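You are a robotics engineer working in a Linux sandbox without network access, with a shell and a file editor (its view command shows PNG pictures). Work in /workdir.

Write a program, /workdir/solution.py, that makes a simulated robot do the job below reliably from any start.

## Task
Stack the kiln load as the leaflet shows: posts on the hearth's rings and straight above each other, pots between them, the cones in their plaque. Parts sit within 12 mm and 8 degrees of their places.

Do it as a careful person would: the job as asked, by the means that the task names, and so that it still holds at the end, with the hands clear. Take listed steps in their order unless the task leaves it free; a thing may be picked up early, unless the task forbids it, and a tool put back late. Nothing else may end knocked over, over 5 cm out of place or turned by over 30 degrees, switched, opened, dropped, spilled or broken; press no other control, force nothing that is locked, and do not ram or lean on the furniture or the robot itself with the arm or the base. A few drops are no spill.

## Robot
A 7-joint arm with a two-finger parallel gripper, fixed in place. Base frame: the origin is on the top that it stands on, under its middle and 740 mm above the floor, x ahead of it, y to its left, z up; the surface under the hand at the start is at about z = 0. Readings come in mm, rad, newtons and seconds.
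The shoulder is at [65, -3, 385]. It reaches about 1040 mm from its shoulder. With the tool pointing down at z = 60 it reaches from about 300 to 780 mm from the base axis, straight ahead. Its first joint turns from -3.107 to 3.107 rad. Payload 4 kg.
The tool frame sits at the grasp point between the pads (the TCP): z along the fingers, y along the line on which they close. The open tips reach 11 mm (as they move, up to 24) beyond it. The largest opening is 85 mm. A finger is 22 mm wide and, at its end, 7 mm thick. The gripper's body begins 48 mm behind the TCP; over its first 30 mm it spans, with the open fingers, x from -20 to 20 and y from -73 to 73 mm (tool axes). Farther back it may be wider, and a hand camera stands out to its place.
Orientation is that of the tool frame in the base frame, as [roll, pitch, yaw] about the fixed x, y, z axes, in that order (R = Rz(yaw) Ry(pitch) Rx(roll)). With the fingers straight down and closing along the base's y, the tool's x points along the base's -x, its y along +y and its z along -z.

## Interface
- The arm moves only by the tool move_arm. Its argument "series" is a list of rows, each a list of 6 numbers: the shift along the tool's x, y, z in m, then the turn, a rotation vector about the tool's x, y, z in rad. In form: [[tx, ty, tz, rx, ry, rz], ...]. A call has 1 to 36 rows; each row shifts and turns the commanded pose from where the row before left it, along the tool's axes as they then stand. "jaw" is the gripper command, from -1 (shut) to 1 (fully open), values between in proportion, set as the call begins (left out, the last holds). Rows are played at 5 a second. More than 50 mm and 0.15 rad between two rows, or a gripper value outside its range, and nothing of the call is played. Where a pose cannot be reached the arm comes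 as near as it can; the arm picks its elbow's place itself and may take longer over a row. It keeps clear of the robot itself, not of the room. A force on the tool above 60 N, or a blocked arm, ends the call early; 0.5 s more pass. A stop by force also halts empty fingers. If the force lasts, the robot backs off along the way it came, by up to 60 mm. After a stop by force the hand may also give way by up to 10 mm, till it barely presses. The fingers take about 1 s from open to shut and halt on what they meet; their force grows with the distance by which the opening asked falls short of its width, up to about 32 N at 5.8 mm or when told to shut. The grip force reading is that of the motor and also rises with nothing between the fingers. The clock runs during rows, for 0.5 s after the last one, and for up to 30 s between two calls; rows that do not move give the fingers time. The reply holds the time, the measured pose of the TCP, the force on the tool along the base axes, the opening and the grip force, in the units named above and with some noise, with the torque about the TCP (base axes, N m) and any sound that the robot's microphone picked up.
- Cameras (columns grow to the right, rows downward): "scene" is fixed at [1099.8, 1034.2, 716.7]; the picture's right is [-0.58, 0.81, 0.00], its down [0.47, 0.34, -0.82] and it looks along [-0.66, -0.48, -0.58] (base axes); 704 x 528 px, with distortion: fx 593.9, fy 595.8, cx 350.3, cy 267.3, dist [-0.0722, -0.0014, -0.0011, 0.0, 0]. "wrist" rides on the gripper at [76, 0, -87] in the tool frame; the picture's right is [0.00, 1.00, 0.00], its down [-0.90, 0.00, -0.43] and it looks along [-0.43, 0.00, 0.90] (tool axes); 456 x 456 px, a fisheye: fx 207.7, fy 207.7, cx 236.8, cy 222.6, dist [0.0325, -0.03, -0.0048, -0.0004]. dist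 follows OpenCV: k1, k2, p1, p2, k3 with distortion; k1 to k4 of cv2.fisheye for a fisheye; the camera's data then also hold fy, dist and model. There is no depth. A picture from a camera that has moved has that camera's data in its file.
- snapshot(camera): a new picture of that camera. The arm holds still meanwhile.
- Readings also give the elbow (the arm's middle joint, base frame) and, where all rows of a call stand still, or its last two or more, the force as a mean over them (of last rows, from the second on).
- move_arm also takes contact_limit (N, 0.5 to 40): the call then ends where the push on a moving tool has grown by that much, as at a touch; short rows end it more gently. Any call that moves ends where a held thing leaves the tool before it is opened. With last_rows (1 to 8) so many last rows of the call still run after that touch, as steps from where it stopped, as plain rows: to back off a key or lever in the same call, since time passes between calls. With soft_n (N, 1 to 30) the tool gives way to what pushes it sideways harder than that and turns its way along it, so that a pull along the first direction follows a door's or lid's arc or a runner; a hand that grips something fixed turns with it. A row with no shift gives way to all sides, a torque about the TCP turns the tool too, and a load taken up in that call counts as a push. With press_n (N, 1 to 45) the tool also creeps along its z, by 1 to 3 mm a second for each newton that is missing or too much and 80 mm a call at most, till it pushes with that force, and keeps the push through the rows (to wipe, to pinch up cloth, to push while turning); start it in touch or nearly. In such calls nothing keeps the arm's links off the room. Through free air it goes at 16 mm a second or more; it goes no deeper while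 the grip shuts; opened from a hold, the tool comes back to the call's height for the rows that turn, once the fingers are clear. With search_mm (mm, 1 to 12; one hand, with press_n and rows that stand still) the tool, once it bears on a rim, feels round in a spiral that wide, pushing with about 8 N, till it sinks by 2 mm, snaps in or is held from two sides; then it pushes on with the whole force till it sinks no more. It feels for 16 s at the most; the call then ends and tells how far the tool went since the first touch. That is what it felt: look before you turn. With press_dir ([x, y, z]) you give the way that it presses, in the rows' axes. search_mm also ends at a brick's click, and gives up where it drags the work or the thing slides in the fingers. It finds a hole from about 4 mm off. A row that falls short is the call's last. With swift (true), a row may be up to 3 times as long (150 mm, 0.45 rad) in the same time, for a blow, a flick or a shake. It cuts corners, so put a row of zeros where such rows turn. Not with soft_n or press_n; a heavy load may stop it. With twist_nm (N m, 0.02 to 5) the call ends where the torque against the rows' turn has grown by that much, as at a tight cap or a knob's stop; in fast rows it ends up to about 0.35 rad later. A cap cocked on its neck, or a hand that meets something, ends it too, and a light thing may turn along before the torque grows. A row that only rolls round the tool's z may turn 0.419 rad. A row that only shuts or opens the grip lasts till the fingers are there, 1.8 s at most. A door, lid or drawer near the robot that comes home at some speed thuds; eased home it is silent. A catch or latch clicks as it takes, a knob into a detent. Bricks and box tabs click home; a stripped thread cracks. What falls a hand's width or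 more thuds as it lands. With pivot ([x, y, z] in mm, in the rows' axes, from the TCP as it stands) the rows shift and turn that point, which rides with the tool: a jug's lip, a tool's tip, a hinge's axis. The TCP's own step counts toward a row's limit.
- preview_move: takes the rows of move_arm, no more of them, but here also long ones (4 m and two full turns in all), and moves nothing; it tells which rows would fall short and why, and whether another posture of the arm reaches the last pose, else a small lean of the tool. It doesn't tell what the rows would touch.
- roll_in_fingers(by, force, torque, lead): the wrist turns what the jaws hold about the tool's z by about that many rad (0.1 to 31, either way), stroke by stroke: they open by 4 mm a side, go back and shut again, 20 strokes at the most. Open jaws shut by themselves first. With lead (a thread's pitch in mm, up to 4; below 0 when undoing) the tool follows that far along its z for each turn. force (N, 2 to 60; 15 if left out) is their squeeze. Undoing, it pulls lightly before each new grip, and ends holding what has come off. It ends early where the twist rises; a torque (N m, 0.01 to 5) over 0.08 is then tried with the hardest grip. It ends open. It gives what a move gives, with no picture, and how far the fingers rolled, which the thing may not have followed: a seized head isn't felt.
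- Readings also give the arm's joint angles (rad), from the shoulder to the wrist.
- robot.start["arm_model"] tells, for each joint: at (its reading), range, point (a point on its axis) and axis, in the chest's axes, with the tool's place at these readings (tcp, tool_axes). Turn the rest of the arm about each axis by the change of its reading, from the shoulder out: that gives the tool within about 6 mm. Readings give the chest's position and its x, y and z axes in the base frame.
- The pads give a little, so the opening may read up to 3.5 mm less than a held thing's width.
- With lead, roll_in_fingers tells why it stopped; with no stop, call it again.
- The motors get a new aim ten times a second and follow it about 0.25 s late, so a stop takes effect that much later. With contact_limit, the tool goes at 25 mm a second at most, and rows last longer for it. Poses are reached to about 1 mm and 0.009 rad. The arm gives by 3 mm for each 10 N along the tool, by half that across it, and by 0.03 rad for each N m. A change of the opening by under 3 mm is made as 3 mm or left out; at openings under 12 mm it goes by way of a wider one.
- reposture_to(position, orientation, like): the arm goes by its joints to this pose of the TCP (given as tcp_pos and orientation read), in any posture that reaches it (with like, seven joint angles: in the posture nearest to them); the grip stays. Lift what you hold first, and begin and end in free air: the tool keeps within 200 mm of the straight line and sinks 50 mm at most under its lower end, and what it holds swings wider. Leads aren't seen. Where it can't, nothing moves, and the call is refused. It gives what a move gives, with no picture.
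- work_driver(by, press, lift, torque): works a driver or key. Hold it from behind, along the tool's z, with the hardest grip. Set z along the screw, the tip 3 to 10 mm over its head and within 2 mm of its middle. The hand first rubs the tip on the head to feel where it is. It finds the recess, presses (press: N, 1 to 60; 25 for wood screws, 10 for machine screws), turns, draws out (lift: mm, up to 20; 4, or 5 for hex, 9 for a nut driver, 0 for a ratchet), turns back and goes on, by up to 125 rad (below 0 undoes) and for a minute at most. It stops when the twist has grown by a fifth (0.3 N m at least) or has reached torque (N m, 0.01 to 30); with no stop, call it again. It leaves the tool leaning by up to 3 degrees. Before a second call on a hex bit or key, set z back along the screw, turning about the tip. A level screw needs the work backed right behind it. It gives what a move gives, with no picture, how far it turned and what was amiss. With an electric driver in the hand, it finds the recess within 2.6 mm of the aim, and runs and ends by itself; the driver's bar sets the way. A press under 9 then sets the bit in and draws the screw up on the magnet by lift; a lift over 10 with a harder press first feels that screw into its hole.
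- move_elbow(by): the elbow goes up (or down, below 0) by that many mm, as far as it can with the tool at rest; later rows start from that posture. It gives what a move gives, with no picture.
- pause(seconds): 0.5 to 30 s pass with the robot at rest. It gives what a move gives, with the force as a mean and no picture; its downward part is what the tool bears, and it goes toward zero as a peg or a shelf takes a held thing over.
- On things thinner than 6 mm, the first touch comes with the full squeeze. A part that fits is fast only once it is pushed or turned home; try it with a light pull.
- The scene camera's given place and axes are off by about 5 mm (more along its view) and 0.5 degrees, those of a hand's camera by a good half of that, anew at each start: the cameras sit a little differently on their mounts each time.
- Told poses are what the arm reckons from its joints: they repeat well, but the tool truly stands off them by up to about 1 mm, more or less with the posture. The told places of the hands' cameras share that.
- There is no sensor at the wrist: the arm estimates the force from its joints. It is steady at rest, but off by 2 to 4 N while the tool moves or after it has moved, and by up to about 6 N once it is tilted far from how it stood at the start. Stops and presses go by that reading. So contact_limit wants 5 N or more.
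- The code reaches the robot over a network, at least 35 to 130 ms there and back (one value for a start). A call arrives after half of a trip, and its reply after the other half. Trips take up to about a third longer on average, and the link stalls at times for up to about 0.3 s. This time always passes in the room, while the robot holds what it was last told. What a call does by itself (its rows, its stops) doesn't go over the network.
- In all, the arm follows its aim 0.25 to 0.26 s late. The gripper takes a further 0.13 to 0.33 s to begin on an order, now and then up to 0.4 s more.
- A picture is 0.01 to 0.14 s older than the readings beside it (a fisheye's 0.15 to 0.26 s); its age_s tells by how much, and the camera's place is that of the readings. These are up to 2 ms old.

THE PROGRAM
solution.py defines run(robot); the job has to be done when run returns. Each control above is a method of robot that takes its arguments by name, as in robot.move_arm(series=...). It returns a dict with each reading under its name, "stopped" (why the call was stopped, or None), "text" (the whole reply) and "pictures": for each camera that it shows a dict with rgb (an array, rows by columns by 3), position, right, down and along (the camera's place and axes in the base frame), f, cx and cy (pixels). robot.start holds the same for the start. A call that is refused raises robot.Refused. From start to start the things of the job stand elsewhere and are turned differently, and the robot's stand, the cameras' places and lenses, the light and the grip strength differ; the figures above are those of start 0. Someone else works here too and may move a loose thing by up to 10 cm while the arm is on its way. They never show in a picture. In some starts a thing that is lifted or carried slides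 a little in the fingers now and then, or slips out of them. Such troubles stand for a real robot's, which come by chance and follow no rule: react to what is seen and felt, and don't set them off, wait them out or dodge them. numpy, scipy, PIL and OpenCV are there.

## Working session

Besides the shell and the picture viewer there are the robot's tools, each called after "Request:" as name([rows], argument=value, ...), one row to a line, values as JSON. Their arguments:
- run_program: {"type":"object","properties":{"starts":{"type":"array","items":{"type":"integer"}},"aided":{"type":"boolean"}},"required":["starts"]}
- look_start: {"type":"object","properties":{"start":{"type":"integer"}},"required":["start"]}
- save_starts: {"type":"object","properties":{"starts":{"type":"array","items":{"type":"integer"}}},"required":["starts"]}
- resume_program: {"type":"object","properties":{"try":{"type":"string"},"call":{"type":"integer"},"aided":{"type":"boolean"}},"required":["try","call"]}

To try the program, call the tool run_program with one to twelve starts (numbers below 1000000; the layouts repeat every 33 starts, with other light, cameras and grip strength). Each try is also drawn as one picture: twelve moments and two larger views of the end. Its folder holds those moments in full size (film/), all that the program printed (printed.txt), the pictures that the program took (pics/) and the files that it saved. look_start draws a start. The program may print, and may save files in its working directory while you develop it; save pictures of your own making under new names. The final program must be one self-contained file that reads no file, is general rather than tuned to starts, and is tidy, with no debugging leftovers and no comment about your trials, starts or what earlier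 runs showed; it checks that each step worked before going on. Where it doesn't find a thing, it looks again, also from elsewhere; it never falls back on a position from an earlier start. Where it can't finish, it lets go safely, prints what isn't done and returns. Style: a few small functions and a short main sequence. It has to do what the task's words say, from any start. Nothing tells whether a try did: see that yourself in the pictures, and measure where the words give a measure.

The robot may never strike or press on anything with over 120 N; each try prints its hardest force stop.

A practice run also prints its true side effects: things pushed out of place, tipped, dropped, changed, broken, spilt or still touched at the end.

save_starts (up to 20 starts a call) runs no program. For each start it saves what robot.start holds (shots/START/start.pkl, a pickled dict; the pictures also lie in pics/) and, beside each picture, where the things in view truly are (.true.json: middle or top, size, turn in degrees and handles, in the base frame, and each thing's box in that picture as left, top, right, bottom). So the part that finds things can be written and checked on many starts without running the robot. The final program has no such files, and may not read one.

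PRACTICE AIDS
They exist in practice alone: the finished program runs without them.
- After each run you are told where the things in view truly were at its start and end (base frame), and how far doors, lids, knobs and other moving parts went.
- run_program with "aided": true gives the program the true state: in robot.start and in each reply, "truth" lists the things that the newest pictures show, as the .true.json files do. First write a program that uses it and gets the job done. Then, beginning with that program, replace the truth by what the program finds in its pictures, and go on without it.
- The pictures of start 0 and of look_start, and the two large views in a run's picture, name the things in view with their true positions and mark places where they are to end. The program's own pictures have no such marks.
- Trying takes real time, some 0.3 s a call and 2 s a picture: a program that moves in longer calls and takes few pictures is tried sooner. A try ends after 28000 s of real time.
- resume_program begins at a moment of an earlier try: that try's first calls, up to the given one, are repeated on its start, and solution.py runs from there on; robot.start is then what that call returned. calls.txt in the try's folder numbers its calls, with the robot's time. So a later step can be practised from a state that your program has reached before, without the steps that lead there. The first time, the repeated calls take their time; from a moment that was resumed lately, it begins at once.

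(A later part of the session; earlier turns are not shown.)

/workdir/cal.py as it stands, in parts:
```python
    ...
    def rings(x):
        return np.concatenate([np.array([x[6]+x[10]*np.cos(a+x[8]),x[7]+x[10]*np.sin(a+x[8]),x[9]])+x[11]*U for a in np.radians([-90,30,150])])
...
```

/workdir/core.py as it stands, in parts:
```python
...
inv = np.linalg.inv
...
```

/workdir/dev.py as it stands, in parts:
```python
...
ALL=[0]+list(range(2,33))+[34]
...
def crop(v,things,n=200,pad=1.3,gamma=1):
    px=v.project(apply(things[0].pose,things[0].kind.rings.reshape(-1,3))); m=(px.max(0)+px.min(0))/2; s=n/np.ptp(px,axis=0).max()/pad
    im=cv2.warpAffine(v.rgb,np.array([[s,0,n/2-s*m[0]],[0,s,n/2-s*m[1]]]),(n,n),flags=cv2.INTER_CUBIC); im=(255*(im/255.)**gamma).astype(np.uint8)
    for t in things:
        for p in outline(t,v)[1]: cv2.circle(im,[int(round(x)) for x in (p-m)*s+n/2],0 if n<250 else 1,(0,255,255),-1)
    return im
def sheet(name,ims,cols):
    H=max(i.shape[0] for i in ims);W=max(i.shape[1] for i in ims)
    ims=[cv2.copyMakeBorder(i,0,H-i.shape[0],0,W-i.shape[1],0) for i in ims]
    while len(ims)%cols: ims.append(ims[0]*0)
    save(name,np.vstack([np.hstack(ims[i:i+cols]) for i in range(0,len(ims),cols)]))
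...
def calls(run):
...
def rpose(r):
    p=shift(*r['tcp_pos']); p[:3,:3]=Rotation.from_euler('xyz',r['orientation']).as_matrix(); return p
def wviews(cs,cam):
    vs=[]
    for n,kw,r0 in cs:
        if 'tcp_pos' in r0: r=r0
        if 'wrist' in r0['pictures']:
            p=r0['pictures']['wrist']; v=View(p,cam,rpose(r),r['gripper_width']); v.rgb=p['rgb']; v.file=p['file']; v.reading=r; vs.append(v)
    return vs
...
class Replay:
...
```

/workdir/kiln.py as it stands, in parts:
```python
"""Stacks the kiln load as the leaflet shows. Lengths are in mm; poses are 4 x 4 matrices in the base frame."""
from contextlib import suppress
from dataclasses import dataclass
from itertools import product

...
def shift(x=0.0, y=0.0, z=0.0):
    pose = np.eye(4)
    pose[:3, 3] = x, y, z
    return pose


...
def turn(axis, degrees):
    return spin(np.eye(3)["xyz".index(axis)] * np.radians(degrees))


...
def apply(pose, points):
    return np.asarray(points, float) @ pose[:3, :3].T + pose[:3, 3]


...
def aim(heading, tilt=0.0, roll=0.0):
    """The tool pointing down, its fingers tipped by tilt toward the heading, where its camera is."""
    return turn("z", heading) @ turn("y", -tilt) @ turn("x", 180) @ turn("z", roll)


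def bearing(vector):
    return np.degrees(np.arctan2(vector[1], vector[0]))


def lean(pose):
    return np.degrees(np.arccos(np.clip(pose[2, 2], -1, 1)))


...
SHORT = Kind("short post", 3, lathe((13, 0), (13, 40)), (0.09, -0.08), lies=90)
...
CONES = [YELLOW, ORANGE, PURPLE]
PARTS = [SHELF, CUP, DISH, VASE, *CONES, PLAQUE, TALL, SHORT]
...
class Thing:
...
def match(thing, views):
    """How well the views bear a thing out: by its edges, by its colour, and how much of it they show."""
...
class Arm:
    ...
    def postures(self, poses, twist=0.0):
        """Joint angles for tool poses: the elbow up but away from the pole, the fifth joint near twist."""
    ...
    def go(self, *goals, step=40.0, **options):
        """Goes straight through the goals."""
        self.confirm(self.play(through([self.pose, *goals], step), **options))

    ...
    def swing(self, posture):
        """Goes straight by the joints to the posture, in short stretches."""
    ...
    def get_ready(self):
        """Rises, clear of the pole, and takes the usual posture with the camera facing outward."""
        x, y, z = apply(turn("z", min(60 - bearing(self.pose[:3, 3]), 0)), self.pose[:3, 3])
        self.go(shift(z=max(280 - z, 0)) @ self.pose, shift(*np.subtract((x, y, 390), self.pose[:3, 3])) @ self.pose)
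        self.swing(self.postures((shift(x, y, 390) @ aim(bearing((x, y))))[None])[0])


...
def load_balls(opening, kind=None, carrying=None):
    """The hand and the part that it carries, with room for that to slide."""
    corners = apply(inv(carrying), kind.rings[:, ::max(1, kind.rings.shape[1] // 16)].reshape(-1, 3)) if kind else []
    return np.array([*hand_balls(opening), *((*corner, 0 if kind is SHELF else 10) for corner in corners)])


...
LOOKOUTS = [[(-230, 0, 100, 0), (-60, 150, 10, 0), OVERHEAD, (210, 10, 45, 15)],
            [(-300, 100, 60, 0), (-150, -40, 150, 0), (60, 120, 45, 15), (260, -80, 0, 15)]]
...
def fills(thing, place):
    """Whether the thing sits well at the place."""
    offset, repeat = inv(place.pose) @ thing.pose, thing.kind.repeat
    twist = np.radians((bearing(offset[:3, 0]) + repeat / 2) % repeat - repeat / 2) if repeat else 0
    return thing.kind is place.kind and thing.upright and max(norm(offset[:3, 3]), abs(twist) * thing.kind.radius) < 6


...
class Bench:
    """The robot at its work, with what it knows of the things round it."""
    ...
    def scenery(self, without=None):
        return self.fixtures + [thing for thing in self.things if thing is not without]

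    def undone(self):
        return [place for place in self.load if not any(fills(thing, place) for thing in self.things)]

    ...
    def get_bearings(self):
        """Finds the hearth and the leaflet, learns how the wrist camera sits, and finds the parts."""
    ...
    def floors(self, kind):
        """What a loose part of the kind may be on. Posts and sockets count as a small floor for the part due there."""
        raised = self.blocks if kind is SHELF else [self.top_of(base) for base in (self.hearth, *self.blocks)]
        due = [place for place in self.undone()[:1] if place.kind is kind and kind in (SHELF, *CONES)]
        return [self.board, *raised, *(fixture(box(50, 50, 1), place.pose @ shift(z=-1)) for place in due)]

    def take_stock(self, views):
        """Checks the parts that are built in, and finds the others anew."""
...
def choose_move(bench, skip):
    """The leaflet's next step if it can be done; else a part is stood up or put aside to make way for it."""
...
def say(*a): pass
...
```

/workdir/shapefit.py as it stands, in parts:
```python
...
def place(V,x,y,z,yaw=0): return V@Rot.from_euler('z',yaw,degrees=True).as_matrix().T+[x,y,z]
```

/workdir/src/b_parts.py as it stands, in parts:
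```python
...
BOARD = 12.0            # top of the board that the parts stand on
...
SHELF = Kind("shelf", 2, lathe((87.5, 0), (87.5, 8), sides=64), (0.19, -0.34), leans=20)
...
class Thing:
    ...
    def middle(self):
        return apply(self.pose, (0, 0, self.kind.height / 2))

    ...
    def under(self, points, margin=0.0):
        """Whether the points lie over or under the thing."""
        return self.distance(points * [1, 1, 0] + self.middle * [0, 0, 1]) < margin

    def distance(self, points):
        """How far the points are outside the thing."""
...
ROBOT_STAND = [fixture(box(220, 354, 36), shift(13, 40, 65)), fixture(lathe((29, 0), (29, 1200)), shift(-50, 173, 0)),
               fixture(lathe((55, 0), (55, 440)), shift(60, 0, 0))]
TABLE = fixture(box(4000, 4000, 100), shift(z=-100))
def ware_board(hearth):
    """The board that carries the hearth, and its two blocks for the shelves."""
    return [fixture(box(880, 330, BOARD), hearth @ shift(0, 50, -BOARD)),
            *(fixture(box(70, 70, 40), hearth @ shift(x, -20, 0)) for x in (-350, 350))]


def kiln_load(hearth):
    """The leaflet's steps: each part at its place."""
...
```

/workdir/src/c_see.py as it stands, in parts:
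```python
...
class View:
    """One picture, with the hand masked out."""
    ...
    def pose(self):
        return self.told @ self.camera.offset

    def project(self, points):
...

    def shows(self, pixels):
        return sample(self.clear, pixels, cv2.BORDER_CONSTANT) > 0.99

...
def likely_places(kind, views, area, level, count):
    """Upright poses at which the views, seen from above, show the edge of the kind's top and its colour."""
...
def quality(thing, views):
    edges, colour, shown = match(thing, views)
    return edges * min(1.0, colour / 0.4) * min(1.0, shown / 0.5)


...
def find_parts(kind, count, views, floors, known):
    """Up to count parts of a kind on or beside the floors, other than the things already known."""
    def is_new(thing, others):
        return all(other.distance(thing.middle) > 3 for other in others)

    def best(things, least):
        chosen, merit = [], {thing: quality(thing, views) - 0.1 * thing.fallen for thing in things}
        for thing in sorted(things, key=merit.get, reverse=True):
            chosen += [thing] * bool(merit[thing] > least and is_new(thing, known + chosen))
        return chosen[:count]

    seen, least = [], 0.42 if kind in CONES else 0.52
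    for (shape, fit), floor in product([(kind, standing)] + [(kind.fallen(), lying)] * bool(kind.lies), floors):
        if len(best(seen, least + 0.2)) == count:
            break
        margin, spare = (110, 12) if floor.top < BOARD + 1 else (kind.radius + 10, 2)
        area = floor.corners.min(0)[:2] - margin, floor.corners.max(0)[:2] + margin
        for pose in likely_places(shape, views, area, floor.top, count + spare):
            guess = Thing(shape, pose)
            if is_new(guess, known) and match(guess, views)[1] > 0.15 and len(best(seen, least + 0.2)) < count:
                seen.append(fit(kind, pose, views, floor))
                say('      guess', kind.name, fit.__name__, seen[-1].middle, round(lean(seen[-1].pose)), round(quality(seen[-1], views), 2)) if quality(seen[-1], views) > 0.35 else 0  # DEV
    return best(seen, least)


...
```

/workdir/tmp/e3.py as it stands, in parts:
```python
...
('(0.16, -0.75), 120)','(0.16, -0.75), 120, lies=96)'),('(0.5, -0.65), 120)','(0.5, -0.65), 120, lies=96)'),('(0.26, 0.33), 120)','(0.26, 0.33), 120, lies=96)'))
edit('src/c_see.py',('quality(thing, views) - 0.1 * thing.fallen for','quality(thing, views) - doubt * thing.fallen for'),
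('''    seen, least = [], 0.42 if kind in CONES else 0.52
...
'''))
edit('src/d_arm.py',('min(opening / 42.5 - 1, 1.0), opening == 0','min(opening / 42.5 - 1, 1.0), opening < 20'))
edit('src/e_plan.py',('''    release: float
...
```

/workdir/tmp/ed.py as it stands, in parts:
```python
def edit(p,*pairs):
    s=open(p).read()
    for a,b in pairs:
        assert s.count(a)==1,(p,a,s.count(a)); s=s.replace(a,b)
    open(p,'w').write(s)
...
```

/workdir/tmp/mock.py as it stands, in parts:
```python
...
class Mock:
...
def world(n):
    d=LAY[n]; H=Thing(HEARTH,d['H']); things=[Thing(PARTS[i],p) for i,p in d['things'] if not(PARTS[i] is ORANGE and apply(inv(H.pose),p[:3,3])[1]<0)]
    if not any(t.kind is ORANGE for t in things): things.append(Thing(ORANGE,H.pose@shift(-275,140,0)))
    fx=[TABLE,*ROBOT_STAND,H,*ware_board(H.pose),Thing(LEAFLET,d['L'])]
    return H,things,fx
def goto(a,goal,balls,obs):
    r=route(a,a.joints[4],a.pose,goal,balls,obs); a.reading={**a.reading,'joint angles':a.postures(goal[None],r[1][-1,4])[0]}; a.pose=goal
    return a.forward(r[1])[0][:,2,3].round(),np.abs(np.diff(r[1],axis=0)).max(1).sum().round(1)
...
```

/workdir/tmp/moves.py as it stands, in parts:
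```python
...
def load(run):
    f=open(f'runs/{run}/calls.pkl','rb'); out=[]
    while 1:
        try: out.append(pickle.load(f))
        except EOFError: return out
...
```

```bash
cd /workdir; cat tmp/margins.py; cat > tmp/q.py <<'EOF'
from dev import *
import kiln
kiln.say=lambda *a:0
cs=calls('024_start2004')
b=Bench(Replay('024_start2004')); b.get_bearings()
vs=wviews(cs[183:197],b.camera)
t=Thing(SHORT,shift(355,321,12))
print([np.round(match(t,[v]),2) for v in vs])
sheet('a',[crop(v,[t],260,4) for v in vs],4)
EOF
OMP_NUM_THREADS=1 python tmp/q.py
```

```text
"""Initial stock: weakest true find and best phantom for each kind."""
import sys
from dev import *
import kiln
for run in sys.argv[1:]:
    run=os.path.basename(run); r=Replay(run); b=Bench(r); V=wviews(r.cs[:40],b.camera)[:5]
    b.survey=lambda l: V[1:5] if l is LOOKOUTS[0] else print('SECOND') or []
    b.arm.get_ready=lambda:0
    b.get_bearings(); out=[]; known=list(b.fixtures)
    for k in PARTS:
        mine=[t for t in b.things if t.kind is k]; G=[]
        kiln.say=lambda *a: G.append((a[5]-.1*(a[4]>60),a[3],a[4])) if 'guess' in a[0] else 0
        known+=mine; find_parts(k,1,V,b.floors(k),known); kiln.say=lambda *a:0
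        G=[g for g in G if all(o.distance(g[1])>3 for o in known)]; g=max(G,key=lambda g:g[0],default=(0,np.zeros(3),0))
        out.append(f"{k.name[:4]} {min([quality(t,V) for t in mine] or [0]):.2f}/{g[0]:.2f}"+(f"@{g[1].round().astype(int).tolist()}L{g[2]}" if g[0]>(.42 if k in CONES else .52) else ''))
    print(run[4:],len(b.things),' '.join(out),flush=True)
[array([0.75, 0.87, 1.  ]), array([0.06, 0.4 , 1.  ]), array([0.4 , 0.61, 1.  ]), array([0.27, 0.18, 0.37])]
```

View /workdir/tmp/a.png

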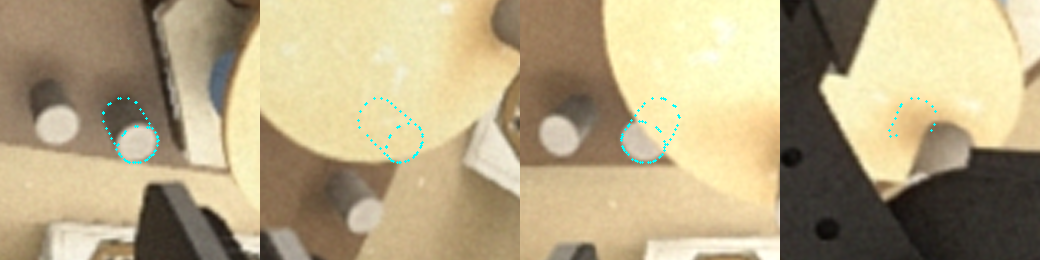

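```bash
cd /workdir; cp kiln.py tmp/kiln_v6.py; cat tmp/startup.py; cat > tmp/e.py <<'EOF'
from ed import edit
edit('src/a_geom.py',("from contextlib import suppress\n","from contextlib import suppress\nfrom copy import copy\n"))
edit('src/c_see.py',
("""    def shows(self, pixels):
""","""    def below(self, level, things):
        \"\"\"The view of what is below the level, with the things masked out where they stand higher.\"\"\"
        view, highs = copy(self), [thing.corners[thing.corners[:, 2] > level] for thing in things if thing.top > level]
        view.clear = self.clear.copy()
        for corners in highs:
            cv2.fillConvexPoly(view.clear, cv2.convexHull(np.int32(self.project(corners).round())), 0)
        return view

    def shows(self, pixels):
"""),
("""    def best(things, least):
        chosen, merit = [], {thing: quality(thing, views) - 0.1 * thing.fallen for thing in things}
        for thing in sorted(things, key=merit.get, reverse=True):
""","""    def best(least):
        chosen = []
        for thing in sorted(merit, key=merit.get, reverse=True):
"""),
("    seen, least = [], 0.42 if kind in CONES else 0.52\n","    merit, least = {}, 0.42 if kind in CONES else 0.52\n"),
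("""        if len(best(seen, least + 0.2)) == count:
            break
""","""        if len(best(least + 0.2)) == count:
            break
        masked = [view.below(floor.top + shape.height + 3, [each for each in known if each.kind in PARTS]) for view in views]
"""),
("likely_places(shape, views, area,","likely_places(shape, masked, area,"),
("""match(guess, views)[1] > 0.15 and len(best(seen, least + 0.2)) < count:
                seen.append(fit(kind, pose, views, floor))
                say('      guess', kind.name, fit.__name__, seen[-1].middle, round(lean(seen[-1].pose)), round(quality(seen[-1], views), 2)) if quality(seen[-1], views) > 0.35 else 0  # DEV
    return best(seen, least)
""","""match(guess, masked)[1] > 0.15 and len(best(least + 0.2)) < count:
                thing = fit(kind, pose, masked, floor)
                merit[thing] = quality(thing, masked) - 0.1 * thing.fallen
                say('      guess', kind.name, fit.__name__, thing.middle, round(lean(thing.pose)), round(quality(thing, masked), 2)) if merit[thing] > 0.3 else 0  # DEV
    return best(least)
"""))
edit('src/d_arm.py',
("""        x, y, z = apply(turn("z", min(60 - bearing(self.pose[:3, 3]), 0)), self.pose[:3, 3])
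        self.go(shift(z=max(280 - z, 0)) @ self.pose, shift(*np.subtract((x, y, 390), self.pose[:3, 3])) @ self.pose)
        self.swing(self.postures((shift(x, y, 390) @ aim(bearing((x, y))))[None])[0])
""","""        ready = turn("z", min(bearing(self.pose[:3, 3]), 60)) @ shift(480, 0, 390) @ aim(0)
        self.go(shift(z=max(280 - self.pose[2, 3], 0)) @ self.pose, shift(*(ready - self.pose)[:3, 3]) @ self.pose)
        self.swing(self.postures(ready[None])[0])
"""))
EOF
python tmp/e.py; ./build.sh; python - <<'EOF'
import pickle,glob,numpy as np
R=[]
for f in sorted(glob.glob('shots/*/start.pkl'))+sorted(glob.glob('runs/02*/calls.pkl')):
    s=pickle.load(open(f,'rb')); s=s[2] if isinstance(s,tuple) else s
    p=s['tcp_pos']; R.append((np.hypot(*p[:2]),np.degrees(np.arctan2(p[1],p[0])),p[2]))
print(np.percentile(R,[0,5,50,95,100],axis=0).round(),len(R))
EOF
```

```text
import sys,warnings; warnings.filterwarnings('ignore')
from dev import *
import kiln
class Fake:
    class Refused(Exception): pass
    count=0
    def __init__(s,start): s.start=start; s.r=dict(start); s.pose=rpose(start); s.t=0
    def reply(s,q):
        s.r={**s.r,'tcp_pos':s.pose[:3,3],'orientation':Rotation.from_matrix(s.pose[:3,:3]).as_euler('xyz'),'joint angles':q,'stopped':None}; return s.r
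    def move_arm(s,series,jaw=None,**k):
        for r in series: s.pose=s.pose@shift(*np.array(r[:3])*1000)@spin(r[3:])
        return s.reply(s.arm.postures(s.pose[None],s.r['joint angles'][4])[0])
    def reposture_to(s,position,orientation,like):
        s.t+=.8+np.abs(np.array(like)-s.r['joint angles']).max()/.35
        s.pose=rpose({'tcp_pos':position,'orientation':orientation}); return s.reply(like)
    def snapshot(s,camera): return s.start
class Done(Exception): pass
for n in sys.argv[1:]:
    f=Fake(lib.load(int(n))); b=Bench(f); f.arm=b.arm; sv=b.survey; res=[]
    kiln.say=lambda *a: res.append(np.round([max(a[1]),np.sort(a[1])[-2],a[2]],2)) if 'board' in a[0] else 0
    def survey(l): res.append(len(sv(l))); res.append(round(f.t)); res.append(len(sv(LOOKOUTS[1]))); raise Done
    b.survey=survey
    try: b.get_bearings()
    except Done: print(n,b.hearth.pose[:2,3].round(),round(bearing(b.hearth.pose[:3,0])),*res,flush=True)
    except Trouble as t: print(n,'TROUBLE',t,res)
[[422. -25. 261.]
 [438.   3. 271.]
 [502.  46. 327.]
 [547.  91. 367.]
 [566.  95. 370.]] 99
```

```bash
cd /workdir; cat > tmp/midrun.py <<'EOF'
"""Mid-run surveys: what the old and the new search find, with the best phantom of each kind."""
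import sys,re,importlib; sys.path.insert(0,'tmp')
import dev; from dev import *
K=importlib.import_module(sys.argv[1])
for run in sys.argv[2:]:
    run=os.path.basename(run); L=open(f'runs/{run}/log.txt').read().split('\n')
    events=[i for i,l in enumerate(L) if l.startswith('TROUBLE')]
    if not events: continue
    K.say=lambda *a:0
    r=Replay(run); b=K.Bench(r)
    def views(ids):
        out=[]
        for i in ids:
            rd=next(r.cs[j][2] for j in range(i,-1,-1) if 'tcp_pos' in r.cs[j][2]); out.append(K.View(r.cs[i][2]['pictures']['wrist'],b.camera,rpose(rd),rd['gripper_width']))
        return out
    first=[int(l.split()[1]) for l in L if l.startswith('   picture')][:4]
    b.survey=lambda l: views(first) if l is K.LOOKOUTS[0] else []
    b.arm.get_ready=lambda:0; b.get_bearings()
    for e in events[:3]:
        ids=[]
        for l in L[e+1:]:
            if l.startswith('   picture'): ids.append(int(l.split()[1]))
            elif ids or l.startswith('STEP'): break
        if len(ids)<3: continue
        step=next(l for l in L[e::-1] if l.startswith('STEP')); p=np.array(re.search(r'\[(.*)\]',step)[1].split(),float)
        k=int(np.argmin([norm(x.pose[:3,3]-p) for x in b.load])); V=views(ids)
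        b.things=[K.Thing(x.kind,x.pose) for x in b.load[:k]]; G={}
        def say(*a):
            if 'guess' in a[0]: G.setdefault(a[1],[]).append((a[5]-.1*(a[4]>60),a[3],a[4]))
        K.say=say; b.take_stock(V); out=[]; known=b.scenery(); T=dict(G)
        for kind in K.PARTS:
            mine=[t for t in b.things[k:] if t.kind is kind]; need=sum(x.kind is kind for x in b.load[k:])
            if not need: continue
            true=[max([g[0] for g in T.get(kind.name,[]) if norm(g[1]-t.middle)<.01] or [0]) for t in mine]
            G={}; K.find_parts(kind,1,V,b.floors(kind),known)
            g=max([g for g in G.get(kind.name,[]) if all(o.distance(g[1])>3 for o in known)],key=lambda g:g[0],default=(0,np.zeros(3),0))
            out.append(f"{kind.name[:4]}{'' if len(mine)==need else '!MISSING'} {min(true or [0]):.2f}/{g[0]:.2f}"+(f"@{g[1].round().astype(int).tolist()}L{g[2]}" if g[0]>(.42 if kind in K.CONES else .52) else ''))
        K.say=lambda *a:0
        print(run[:3],run[9:],k,len(b.things),' '.join(out),flush=True)
EOF
R=$(grep -l TROUBLE runs/019*/log.txt runs/021*/log.txt runs/022*/log.txt runs/023*/log.txt runs/024*/log.txt | xargs -n1 dirname); echo $R | wc -w
(OMP_NUM_THREADS=1 timeout 560 python tmp/midrun.py kiln_v6 $R > tmp/mid_old.txt 2>&1 &) ; OMP_NUM_THREADS=1 timeout 560 python tmp/midrun.py kiln $R > tmp/mid_new.txt 2>&1; sleep 5; paste -d'\n' tmp/mid_old.txt tmp/mid_new.txt | cut -c1-220
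```

```text
33
019 117 15 20 vase 0.92/0.36 yell 0.59/0.00 oran 0.66/0.00 purp 0.67/0.00 plaq 0.88/0.00
019 117 15 20 vase 0.92/0.00 yell 0.59/0.00 oran 0.66/0.32 purp 0.67/0.31 plaq 0.88/0.00
019 117 17 20 yell 0.56/0.00 oran 0.66/0.00 purp 0.66/0.00
019 117 17 20 yell 0.56/0.34 oran 0.66/0.00 purp 0.66/0.00
019 119 11 20 shel 0.91/0.00 dish 0.92/0.41 vase 0.93/0.47 yell 0.60/0.00 oran 0.70/0.35 purp 0.67/0.00 plaq 0.86/0.00
019 119 11 20 shel 0.91/0.32 dish 0.92/0.41 vase 0.93/0.47 yell 0.60/0.00 oran 0.70/0.35 purp 0.67/0.33 plaq 0.86/0.00
019 120 3 20 shel 0.87/0.00 cup 0.94/0.39 dish 0.93/0.50 vase 0.92/0.50 yell 0.63/0.00 oran 0.69/0.00 purp 0.69/0.00 plaq 0.83/0.00 shor 0.84/0.26
019 120 3 20 shel 0.87/0.00 cup 0.94/0.39 dish 0.93/0.50 vase 0.92/0.50 yell 0.63/0.32 oran 0.69/0.00 purp 0.69/0.33 plaq 0.83/0.00 shor 0.84/0.31
019 122 15 20 vase 0.93/0.51 yell 0.61/0.00 oran 0.67/0.00 purp 0.67/0.00 plaq 0.83/0.36
019 122 15 20 vase 0.93/0.51 yell 0.61/0.00 oran 0.67/0.32 purp 0.67/0.00 plaq 0.83/0.36
021 1001 4 20 shel 0.87/0.00 cup 0.91/0.00 dish 0.83/0.43 vase 0.89/0.00 yell 0.61/0.00 oran 0.69/0.00 purp 0.67/0.00 plaq 0.83/0.00 shor 0.85/0.34
021 1001 4 20 shel 0.87/0.00 cup 0.92/0.33 dish 0.83/0.43 vase 0.89/0.00 yell 0.61/0.00 oran 0.69/0.30 purp 0.67/0.00 plaq 0.83/0.00 shor 0.85/0.34

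021 103 8 20 shel 0.81/0.31 dish 0.81/0.35 vase 0.92/0.00 yell 0.70/0.36 oran 0.67/0.44@[416, 86, 30]L0 purp 0.68/0.00 plaq 0.87/0.00 shor 0.84/0.00
```

```bash
cd /workdir; R=$(grep -l TROUBLE runs/021*/log.txt runs/022*/log.txt runs/023*/log.txt runs/024*/log.txt | xargs -n1 dirname | sort -r); echo $R | tr ' ' '\n' | cut -c6- | tr '\n' ' '; A=$(echo $R | tr ' ' '\n' | awk 'NR%2==1'); B=$(echo $R | tr ' ' '\n' | awk 'NR%2==0'); cp kiln.py tmp/kiln_v7.py
OMP_NUM_THREADS=1 python tmp/midrun.py kiln_v7 $A > tmp/mid_a.txt 2>&1 &
OMP_NUM_THREADS=1 python tmp/midrun.py kiln_v7 $B > tmp/mid_b.txt 2>&1; wait; cat tmp/mid_a.txt tmp/mid_b.txt | cut -c1-220
```

```text
024_start2011 024_start2009 024_start2007 024_start2004 024_start2000 023_start9 023_start7 023_start5 023_start3 023_start11 023_start1017 023_start1009 023_start0 022_start130 022_start114 022_start1008 021_start131 021_start130 021_start129 021_start128 021_start127 021_start125 021_start114 021_start112 021_start103 021_start102 021_start1001 
Still running in the background as job /tmp/bash_jobs.1000/1c1a21a05f8b (pid 9862).
```

```bash
cd /workdir; cat tmp/mid_a.txt tmp/mid_b.txt | sort | cut -c1-220
```

```text
021 1001 4 20 shel 0.87/0.00 cup 0.92/0.33 dish 0.83/0.43 vase 0.89/0.00 yell 0.61/0.00 oran 0.69/0.30 purp 0.67/0.00 plaq 0.83/0.00 shor 0.85/0.34
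021 103 8 20 shel 0.81/0.31 dish 0.81/0.35 vase 0.92/0.00 yell 0.70/0.36 oran 0.67/0.44@[416, 86, 30]L0 purp 0.68/0.00 plaq 0.87/0.00 shor 0.84/0.00
021 125 15 20 vase 0.93/0.32 yell 0.70/0.00 oran 0.65/0.32 purp 0.58/0.00 plaq 0.82/0.00
021 125 15 20 vase 0.93/0.43 yell 0.66/0.00 oran 0.66/0.00 purp 0.60/0.00 plaq 0.82/0.00
021 127 16 20 yell 0.68/0.00 oran 0.67/0.00 purp 0.59/0.00 plaq 0.87/0.39
021 127 17 19 yell!MISSING 0.00/0.00 oran 0.68/0.36 purp 0.62/0.00
021 128 14 20 vase 0.81/0.53@[772, 291, 73]L94 yell 0.69/0.00 oran 0.73/0.31 purp 0.73/0.32 plaq 0.81/0.40
021 128 16 20 yell 0.69/0.00 oran 0.72/0.33 purp 0.74/0.34 plaq 0.69/0.39
021 128 16 20 yell 0.69/0.34 oran 0.72/0.00 purp 0.72/0.34 plaq 0.68/0.39
021 129 14 20 vase 0.92/0.48 yell 0.70/0.35 oran 0.71/0.32 purp 0.75/0.00 plaq 0.79/0.39
022 1008 16 20 yell 0.57/0.32 oran 0.66/0.00 purp 0.66/0.00 plaq 0.76/0.40
022 114 16 20 yell 0.59/0.00 oran 0.70/0.00 purp 0.73/0.00 plaq 0.86/0.00
022 114 8 20 shel 0.93/0.33 dish 0.89/0.49 vase 0.91/0.00 yell 0.59/0.00 oran 0.70/0.00 purp 0.71/0.00 plaq 0.86/0.00 shor 0.84/0.41
022 130 4 20 shel 0.87/0.31 cup 0.92/0.39 dish 0.86/0.50 vase 0.90/0.00 yell 0.73/0.00 oran 0.66/0.32 purp 0.69/0.00 plaq 0.82/0.31 shor 0.84/0.35
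022 130 6 20 shel 0.87/0.00 dish 0.85/0.52 vase 0.92/0.00 yell 0.72/0.36 oran 0.67/0.00 purp 0.68/0.00 plaq 0.84/0.00 shor 0.82/0.31
023 0 0 20 shel 0.88/0.32 cup 0.87/0.33 dish 0.91/0.53@[209, 334, 64]L37 vase 0.91/0.00 yell 0.61/0.00 oran 0.73/0.00 purp 0.76/0.31 plaq 0.81/0.00 tall 0.63/0.44 shor 0.86/0.00
023 0 14 18 vase!MISSING 0.00/0.51 yell 0.64/0.37 oran 0.71/0.42 purp 0.77/0.00 plaq 0.83/0.00
023 0 6 7 shel!MISSING 0.00/0.35 dish!MISSING 0.00/0.39 vase!MISSING 0.00/0.42 yell!MISSING 0.00/0.00 oran!MISSING 0.00/0.30 purp!MISSING 0.00/0.00 plaq 0.82/0.00 shor!MISSING 0.00/0.00
023 1009 17 20 yell 0.62/0.00 oran 0.68/0.00 purp 0.73/0.00
023 1009 17 20 yell 0.64/0.00 oran 0.68/0.00 purp 0.73/0.00
023 1017 17 20 yell 0.73/0.00 oran 0.72/0.33 purp 0.70/0.35
023 11 1 20 shel 0.89/0.00 cup 0.90/0.33 dish 0.89/0.35 vase 0.90/0.00 yell 0.60/0.33 oran 0.68/0.33 purp 0.66/0.00 plaq 0.83/0.00 tall 0.66/0.42 shor 0.85/0.35
023 3 16 20 yell 0.73/0.37 oran 0.68/0.32 purp 0.70/0.00 plaq 0.90/0.00
023 3 17 19 yell!MISSING 0.00/0.00 oran 0.66/0.00 purp 0.70/0.00
023 3 17 19 yell!MISSING 0.00/0.00 oran 0.67/0.00 purp 0.69/0.00
023 5 4 20 shel 0.87/0.32 cup 0.79/0.43 dish 0.87/0.38 vase 0.89/0.00 yell 0.70/0.00 oran 0.69/0.00 purp 0.71/0.00 plaq 0.84/0.00 shor 0.84/0.34
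023 5 9 20 shel 0.92/0.32 dish 0.85/0.42 vase 0.90/0.46 yell 0.71/0.41 oran 0.68/0.36 purp 0.71/0.33 plaq 0.84/0.00 shor 0.75/0.36
023 7 15 20 vase 0.63/0.51 yell 0.66/0.00 oran 0.57/0.37 purp 0.56/0.00 plaq 0.81/0.31
023 7 18 20 oran 0.58/0.00 purp 0.53/0.35
023 9 3 20 shel 0.86/0.00 cup 0.82/0.00 dish 0.90/0.38 vase 0.91/0.00 yell 0.65/0.00 oran 0.68/0.00 purp 0.69/0.00 plaq 0.83/0.00 shor 0.83/0.31
023 9 6 20 shel!MISSING 0.00/0.00 dish 0.90/0.38 vase 0.91/0.32 yell 0.68/0.00 oran 0.68/0.00 purp 0.70/0.00 plaq 0.81/0.00 shor 0.65/0.42
023 9 7 20 shel 0.82/0.00 dish 0.90/0.40 vase 0.91/0.00 yell 0.68/0.00 oran 0.68/0.00 purp 0.69/0.00 plaq 0.80/0.00 shor 0.65/0.35
024 2000 16 20 yell 0.55/0.00 oran 0.65/0.00 purp 0.65/0.00 plaq 0.88/0.00
024 2004 8 20 shel 0.91/0.00 dish 0.83/0.49 vase 0.90/0.55@[775, 386, 71]L94 yell 0.64/0.35 oran 0.70/0.00 purp 0.75/0.38 plaq 0.74/0.36 shor 0.81/0.38
024 2007 4 20 shel 0.86/0.31 cup 0.92/0.40 dish 0.84/0.34 vase 0.91/0.00 yell 0.71/0.41 oran 0.66/0.00 purp 0.70/0.00 plaq 0.84/0.33 shor 0.83/0.33
024 2009 3 20 shel 0.83/0.31 cup 0.92/0.34 dish 0.91/0.54@[215, 318, 67]L44 vase 0.90/0.00 yell 0.70/0.40 oran 0.66/0.00 purp 0.68/0.32 plaq 0.81/0.00 shor 0.82/0.32
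024 2011 10 20 shel 0.93/0.00 dish 0.84/0.51 vase 0.92/0.00 yell 0.72/0.36 oran 0.64/0.00 purp 0.67/0.00 plaq 0.84/0.39
```

```bash
cd /workdir; cat tmp/mock.py; cat tmp/moves.py | head -30
```

```text
import sys,warnings; warnings.filterwarnings('ignore')
from dev import *
import kiln
LAY=pickle.load(open('tmp/layouts.pkl','rb'))
class Mock:
    def __init__(s,n): s.start=lib.load(n)
def world(n):
    d=LAY[n]; H=Thing(HEARTH,d['H']); things=[Thing(PARTS[i],p) for i,p in d['things'] if not(PARTS[i] is ORANGE and apply(inv(H.pose),p[:3,3])[1]<0)]
    if not any(t.kind is ORANGE for t in things): things.append(Thing(ORANGE,H.pose@shift(-275,140,0)))
    fx=[TABLE,*ROBOT_STAND,H,*ware_board(H.pose),Thing(LEAFLET,d['L'])]
    return H,things,fx
def goto(a,goal,balls,obs):
    r=route(a,a.joints[4],a.pose,goal,balls,obs); a.reading={**a.reading,'joint angles':a.postures(goal[None],r[1][-1,4])[0]}; a.pose=goal
    return a.forward(r[1])[0][:,2,3].round(),np.abs(np.diff(r[1],axis=0)).max(1).sum().round(1)
def line_to(a,goal): a.reading={**a.reading,'joint angles':a.postures(goal[None],a.joints[4])[0]}; a.pose=goal
def sim(n,verbose=False):
    H,things,fx=world(n); a=Arm(Mock(n)); done=[]; t0=time.time(); notes=[]
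    rk=[]; kiln.say=lambda *x: rk.append(x[1]) if x[0]=='route' else 0
    cnt=[0]; old=kiln.rehearse
    def reh(*x): cnt[0]+=1; return old(*x)
    kiln.rehearse=reh
    goto(a,H.pose@shift(210,10,260)@aim(45,15),load_balls(85),fx+things)
    for place in kiln_load(H.pose):
        cnt[0]=0; rk.clear(); t1=time.time()
        sp=[t for t in things if t.kind is place.kind and t not in done]
        if place.kind is SHELF: sp=[max(sp,key=lambda t:norm(t.pose[:2,3]))]
        m=plan_move(a,sp,place,fx+things)
        if m is None:
            notes.append(f'FAIL {place.kind.name}'); t=next(t for t in things if t.kind is place.kind and t not in done); t.pose=place.pose; done.append(t); continue
        others=[t for t in fx+things if t is not m.thing]; near,hover=way_out(m.grasp); rel=m.release
        r1=goto(a,hover,load_balls(max(a.width,m.hold.opening)),fx+things); line_to(a,m.grasp); q1=a.joints; line_to(a,lift_off(m.thing,m.grasp)[-1])
        r2=goto(a,shift(z=ABOVE)@rel,load_balls(m.hold.width,place.kind,m.hold.carrying),others); line_to(a,rel); q2=a.joints; line_to(a,way_out(rel)[-1])
        a.reading['gripper_width']=m.hold.release
        g1=gaps(np.array([m.grasp,near]),hand_balls(m.hold.opening),others).min(); g2=gaps(np.array([rel,way_out(rel)[0]]),hand_balls(m.hold.release),others).min()
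        line=f"{place.kind.name} at {m.thing.pose[:2,3].round()} tilt {180-lean(m.grasp):.0f}/{180-lean(rel):.0f} az {(bearing(m.grasp[:3,2])+180-bearing(H.pose[:3,0]))%360:.0f}/{(bearing(rel[:3,2])+180-bearing(H.pose[:3,0]))%360:.0f} gap {g1:.0f}/{g2:.0f} tries {cnt[0]} r{rk[-2:]} {r2[0] if place.kind is SHELF else ''}"
        if verbose: print(line,f'w {m.hold.width} {r1} {r2}',q1,q2,f'{time.time()-t1:.1f}s',flush=True)
        elif cnt[0]>1 or (min(g1,g2)<5 and place.kind not in CONES+[PLAQUE]) or place.kind is SHELF or 180-lean(rel)>40: notes.append(line)
        m.thing.pose=m.goal; done.append(m.thing)
    kiln.rehearse=old
    print(n,f'{time.time()-t0:.0f}s','; '.join(notes),flush=True)
if __name__=='__main__':
    for n in sys.argv[1:]: sim(int(n),len(sys.argv)==2)
import sys,pickle,numpy as np
np.set_printoptions(precision=0,suppress=True,linewidth=200)
def load(run):
    f=open(f'runs/{run}/calls.pkl','rb'); out=[]
    while 1:
        try: out.append(pickle.load(f))
        except EOFError: return out
def moves(run):
    cs=load(run); known=[]; tcp=None
    for i,(n,k,r) in enumerate(cs):
        if 'tcp_pos' in r: tcp=np.array(r['tcp_pos']); w=r['gripper_width']
        if r.get('stopped') and 'changed by as much' not in r['stopped']: print('  ',i,'STOP',r['stopped'][:60],tcp)
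        for t in r.get('truth',[]):
            c=np.array(t['centre'])
            if not any(a==t['name'] and np.linalg.norm(c-b)<3 for a,b in known):
                if i and np.linalg.norm(c[:2]-tcp[:2])>25 and c[2]<70: print('  ',i,n,t['name'],c,t['tilt'],'tcp',tcp)
                known.append((t['name'],c))
if __name__=='__main__':
    for run in sys.argv[1:]: print(run); moves(run)
```

```bash
cd /workdir; cat > tmp/moved.py <<'EOF'
import sys; sys.path.insert(0,'tmp')
from mock import *
rng=np.random.default_rng(int(sys.argv[1])); kiln.say=lambda *a:0; T0=time.time(); N=0
while time.time()-T0<float(sys.argv[2]):
    n=int(rng.choice(ALL)); H,things,fx=world(n); b=Bench(Mock(n)); b.hearth=H; b.board,*b.blocks=ware_board(H.pose); b.fixtures=[TABLE,*ROBOT_STAND,H,b.board,*b.blocks,fx[-1]]; b.load=kiln_load(H.pose)
    k=int(rng.integers(20)); place=b.load[k]
    if place.kind is SHELF: continue
    loose=list(things); 
    for p in b.load[:k]:
        c=[t for t in loose if t.kind is p.kind]; loose.remove(max(c,key=lambda t:norm(t.middle)) if p.kind is SHELF else c[rng.integers(len(c))])
    c=[t for t in loose if t.kind is place.kind]; t=c[rng.integers(len(c))]; b.things=[Thing(p.kind,p.pose) for p in b.load[:k]]+loose
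    for _ in range(200):
        xy=t.middle[:2]+apply(turn('z',rng.uniform(0,360)),(rng.uniform(30,100),0,0))[:2]
        pose=shift(*xy,BOARD)@turn('z',bearing(t.pose[:3,0])+rng.uniform(-30,30)); u=Thing(t.kind,pose)
        on=b.board.under(apply(pose,t.kind.rings[0]))
        if not on.all():
            if b.board.under(u.corners,2).any(): continue
            u.pose=shift(z=-BOARD)@pose
        pts=apply(u.pose,np.linspace(t.kind.rings[0],t.kind.rings[-1],8).reshape(-1,3)); pts=np.r_[pts,u.corners,(pts+np.roll(pts,1,0))/2]
        gap=min(o.distance(pts).min() for o in b.scenery(t) if o is not TABLE and o is not b.board)
        if gap>float(sys.argv[3]) and not H.under(u.middle): break
    else: continue
    t.pose=u.pose; goto(b.arm,H.pose@shift(210,10,260)@aim(45,15),load_balls(85),b.scenery()); t0=time.time(); out=[]; start=t.pose[:3,3].round(); N+=1
    for step in range(26):
        try: m=choose_move(b,0)
        except Trouble: out.append('FAIL'); break
        direct=fills(Thing(m.thing.kind,m.goal),b.undone()[0])
        if not direct: out.append(f"{m.thing.kind.name[:3]}->{apply(inv(H.pose),m.goal[:3,3]).round().astype(int).tolist()} t{180-lean(m.grasp):.0f}")
        m.thing.pose=m.goal
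        if (direct and m.thing is t) or len(out)>5: break
    if out: print(n,k,t.kind.name,start,'rel',apply(inv(H.pose),start).round(),f'gap {gap:.0f} {time.time()-t0:.0f}s',*out,flush=True)
print('trials',N)
EOF
OMP_NUM_THREADS=1 python tmp/moved.py 1 480 4 > tmp/mv1.txt 2>&1 &
OMP_NUM_THREADS=1 python tmp/moved.py 2 480 4 > tmp/mv2.txt 2>&1; wait; cat tmp/mv1.txt tmp/mv2.txt | cut -c1-220
```

```text
16 10 dish [103. 315.  12.] rel [-347.  -85.    0.] gap 6 4s FAIL
13 16 plaque [255. 648.   0.] rel [-145.  248.  -12.] gap 116 0s pla->[0, 170, 0] t45
5 11 dish [174. 357.  12.] rel [-276.  -43.    0.] gap 12 3s FAIL
31 16 plaque [271. 597.   0.] rel [-129.  247.  -12.] gap 123 0s FAIL
14 16 plaque [294. 640.   0.] rel [-106.  240.  -12.] gap 130 0s FAIL
29 12 dish [151. 203.  12.] rel [-299.  -97.    0.] gap 12 1s FAIL
30 11 dish [124. 314.  12.] rel [-326.  -86.    0.] gap 7 2s FAIL
23 3 cup [851. 551.  12.] rel [401. 151.   0.] gap 39 2s vas->[160, -70, 0] t45
2 12 dish [482. 528.  12.] rel [ 32. 128.   0.] gap 6 5s vas->[-160, 50, 0] t15
15 16 plaque [482. 209.  12.] rel [-257.  189.    0.] gap 7 1s ora->[-200, 90, 0] t0
28 12 dish [175. 414.  12.] rel [-275.   14.    0.] gap 12 2s FAIL
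17 11 dish [156. 302.  12.] rel [-294.  -98.    0.] gap 12 2s FAIL
34 5 cup [670. 214.   0.] rel [ 220. -186.  -12.] gap 12 30s FAIL
trials 481
3 12 dish [ 29. 301.  12.] rel [-321.  -99.    0.] gap 12 2s FAIL
23 5 cup [823. 552.  12.] rel [373. 152.   0.] gap 13 1s vas->[160, -70, 0] t45
29 11 dish [171. 238.  12.] rel [-279.  -62.    0.] gap 11 2s FAIL
23 11 dish [173. 320.  12.] rel [-277.  -80.    0.] gap 12 3s FAIL
31 11 dish [131. 309.  12.] rel [-269.  -41.    0.] gap 12 2s FAIL
9 19 purple cone [ 90. 625.   0.] rel [-360.  225.  -12.] gap 204 1s FAIL
5 10 dish [113. 211.   0.] rel [-337. -189.  -12.] gap 37 2s FAIL
20 4 cup [781. 591.  12.] rel [331. 191.   0.] gap 26 1s vas->[160, -70, 0] t45
29 11 dish [186. 295.  12.] rel [-264.   -5.    0.] gap 12 3s FAIL
8 11 dish [175. 395.  12.] rel [-275.   -5.    0.] gap 12 4s FAIL
26 14 vase [889. 698.   0.] rel [439. 298. -12.] gap 201 1s FAIL
26 10 dish [160. 439.  12.] rel [-290.   39.    0.] gap 7 3s FAIL
28 11 dish [171. 387.  12.] rel [-279.  -13.    0.] gap 12 3s FAIL
13 10 dish [126. 369.  12.] rel [-274.  -31.    0.] gap 12 3s FAIL
26 17 yellow cone [ 83. 626.   0.] rel [-367.  226.  -12.] gap 69 1s FAIL
22 10 dish [168. 358.  12.] rel [-282.  -42.    0.] gap 8 3s FAIL
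trials 549
```

```bash
cd /workdir; cat > tmp/natmoves.py <<'EOF'
import re,glob,numpy as np
vec=lambda s: np.array(s.split(),float)
for f in sorted(glob.glob('runs/01[5-9]*/log.txt')+glob.glob('runs/02*/log.txt')):
    L=open(f).read().split('\n')
    if any(l.startswith('DROP') for l in L): continue
    H=next((vec(re.search(r'\[(.*?)\]',l)[1]) for l in L if l.startswith('hearth')),None)
    if H is None: continue
    before=[]
    for i,l in enumerate(L):
        m=re.match(r'\s+found (.*?) \[(.*?)\]',l)
        if l.startswith('TROUBLE') and 'not where it was' in l and 'put' not in l:
            fr=next(x for x in L[i::-1] if x.startswith('   from')); m=re.match(r'\s+from (.*?) \[(.*?)\]',fr); kind,p=m[1],vec(m[2])
            found=[]
            for x in L[i+1:]:
                if x.startswith('STEP'): break
                m=re.match(r'\s+found (.*?) \[(.*?)\] (\d+)',x)
                if m: found.append((m[1],vec(m[2]),m[3]))
            new=[x for x in found if x[0]==kind and all(np.linalg.norm(x[1][:2]-y[:2])>5 for y in before)]
            for x in new[:1]:
                o=min([y for y in found if np.linalg.norm(y[1]-x[1])>3],key=lambda y:np.linalg.norm(y[1][:2]-x[1][:2])-87*(y[0]=='shelf'),default=None)
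                print(f[5:-8],kind,(p-H)[:2].round(),'->',(x[1]-H).round(),'lean',x[2],'by',np.linalg.norm(p[:2]-x[1][:2]).round(),'nearest',o and (o[0],np.linalg.norm(o[1][:2]-x[1][:2]).round()))
        elif m: before.append(vec(m[2]))
EOF
python tmp/natmoves.py
```

```text
019_start117 vase [387. 163.] -> [315. 130.  31.] lean 0 by 79.0 nearest ('plaque', np.float64(480.0))
019_start120 cup [204. -92.] -> [122. -73.  23.] lean 0 by 84.0 nearest ('cup', np.float64(121.0))
019_start122 vase [324. 183.] -> [384. 147.  31.] lean 0 by 70.0 nearest ('plaque', np.float64(549.0))
021_start1001 cup [214.   6.] -> [147.  52.  23.] lean 0 by 81.0 nearest ('cup', np.float64(75.0))
021_start103 short post [-148.   -0.] -> [-106.   90.   20.] lean 0 by 99.0 nearest ('plaque', np.float64(95.0))
021_start127 plaque [-165.  165.] -> [-141.   73.    8.] lean 0 by 94.0 nearest ('orange cone', np.float64(149.0))
022_start1008 plaque [-164.  165.] -> [-167.   83.    8.] lean 0 by 81.0 nearest ('orange cone', np.float64(121.0))
022_start114 short post [-105.  104.] -> [-41. 124.  20.] lean 0 by 67.0 nearest ('dish', np.float64(100.0))
022_start130 cup [ 267. -148.] -> [ 182. -147.   11.] lean 0 by 85.0 nearest ('shelf', np.float64(209.0))
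024_start2000 plaque [-154.  168.] -> [-212.   96.    8.] lean 0 by 93.0 nearest ('orange cone', np.float64(82.0))
024_start2007 cup [214.   6.] -> [149.  11.  23.] lean 0 by 65.0 nearest ('cup', np.float64(101.0))
024_start2009 cup [214. -75.] -> [175. -82.  23.] lean 0 by 40.0 nearest ('cup', np.float64(82.0))
024_start2011 dish [ -3. 174.] -> [ 86. 159.  14.] lean 0 by 90.0 nearest ('vase', np.float64(142.0))
```

```bash
cd /workdir; python - <<'EOF'
s=open('tmp/moved.py').read()
s=s.replace("""        if not on.all():
            if b.board.under(u.corners,2).any(): continue
""","""        if (t.pose[2,3]>3)!=on.all(): continue
        if not on.all():
            if b.board.under(u.corners,2).any(): continue
""").replace("gap=min(o.distance(pts).min() for o","gap=min(o.distance(pts*[1,1,0]+o.middle*[0,0,1] if o.kind is SHELF else pts).min() for o")
open('tmp/moved.py','w').write(s)
EOF
OMP_NUM_THREADS=1 python tmp/moved.py 3 540 5 > tmp/mv1.txt 2>&1 &
OMP_NUM_THREADS=1 timeout 550 python tmp/startup.py 1000 1001 1002 1003 1004 1005 1006 1007 1008 1009 1010 1011 1012 1013 1014 1015 1016 1017 1018 1019 15 0 > tmp/su.txt 2>&1; wait; cat tmp/mv1.txt tmp/su.txt | cut -c1-220
```

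```text
31 16 plaque [147. 521.  12.] rel [-253.  171.    0.] gap 14 0s pla->[-120, 170, 0] t45
30 5 cup [759. 489.  12.] rel [309.  89.   0.] gap 5 2s vas->[160, -70, 0] t45 FAIL
10 3 cup [740. 481.  12.] rel [290.  81.   0.] gap 7 2s vas->[160, -70, 0] t30
trials 657
1000 [457. 395.] 0 [0.64 0.1  0.86] 4 26 4
1001 [446. 400.] 0 [0.61 0.16 0.87] 4 30 4
1002 [451. 392.] 0 [0.57 0.12 0.85] 4 27 4
1003 [400. 389.] 0 [0.58 0.1  0.85] 4 28 4
1004 [404. 395.] 0 [0.65 0.24 0.91] 4 27 4
1005 [ 519. -104.] -45 [0.63 0.16 0.86] 4 28 4
1006 [460. 394.] 0 [0.65 0.17 0.87] 4 26 4
1007 [460. 401.] 0 [0.59 0.11 0.85] 4 26 4
1008 [449. 396.] 0 [0.61 0.14 0.84] 4 25 4
1009 [453. 406.] 0 [0.67 0.09 0.89] 4 25 4
1010 [443. 417.] 0 [0.64 0.13 0.9 ] 4 25 4
1011 [448. 405.] 0 [0.75 0.22 0.87] 4 25 4
1012 [454. 397.] 0 [0.68 0.11 0.87] 4 27 4
1013 [443. 404.] 0 [0.67 0.09 0.91] 4 25 4
1014 [444. 403.] -1 [0.74 0.11 0.88] 4 28 4
1015 [451. 395.] 0 [0.67 0.12 0.91] 4 27 4
1016 [458. 400.] 0 [0.67 0.17 0.84] 4 26 4
1017 [412. 407.] 0 [0.73 0.22 0.89] 4 25 4
1018 [444. 409.] 0 [0.69 0.14 0.9 ] 4 25 4
1019 [443. 301.] 0 [0.63 0.07 0.89] 4 26 4
15 [ 522. -104.] -45 [0.61 0.06 0.85] 4 28 4
0 [454. 396.] 0 [0.63 0.15 0.83] 4 26 4
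```

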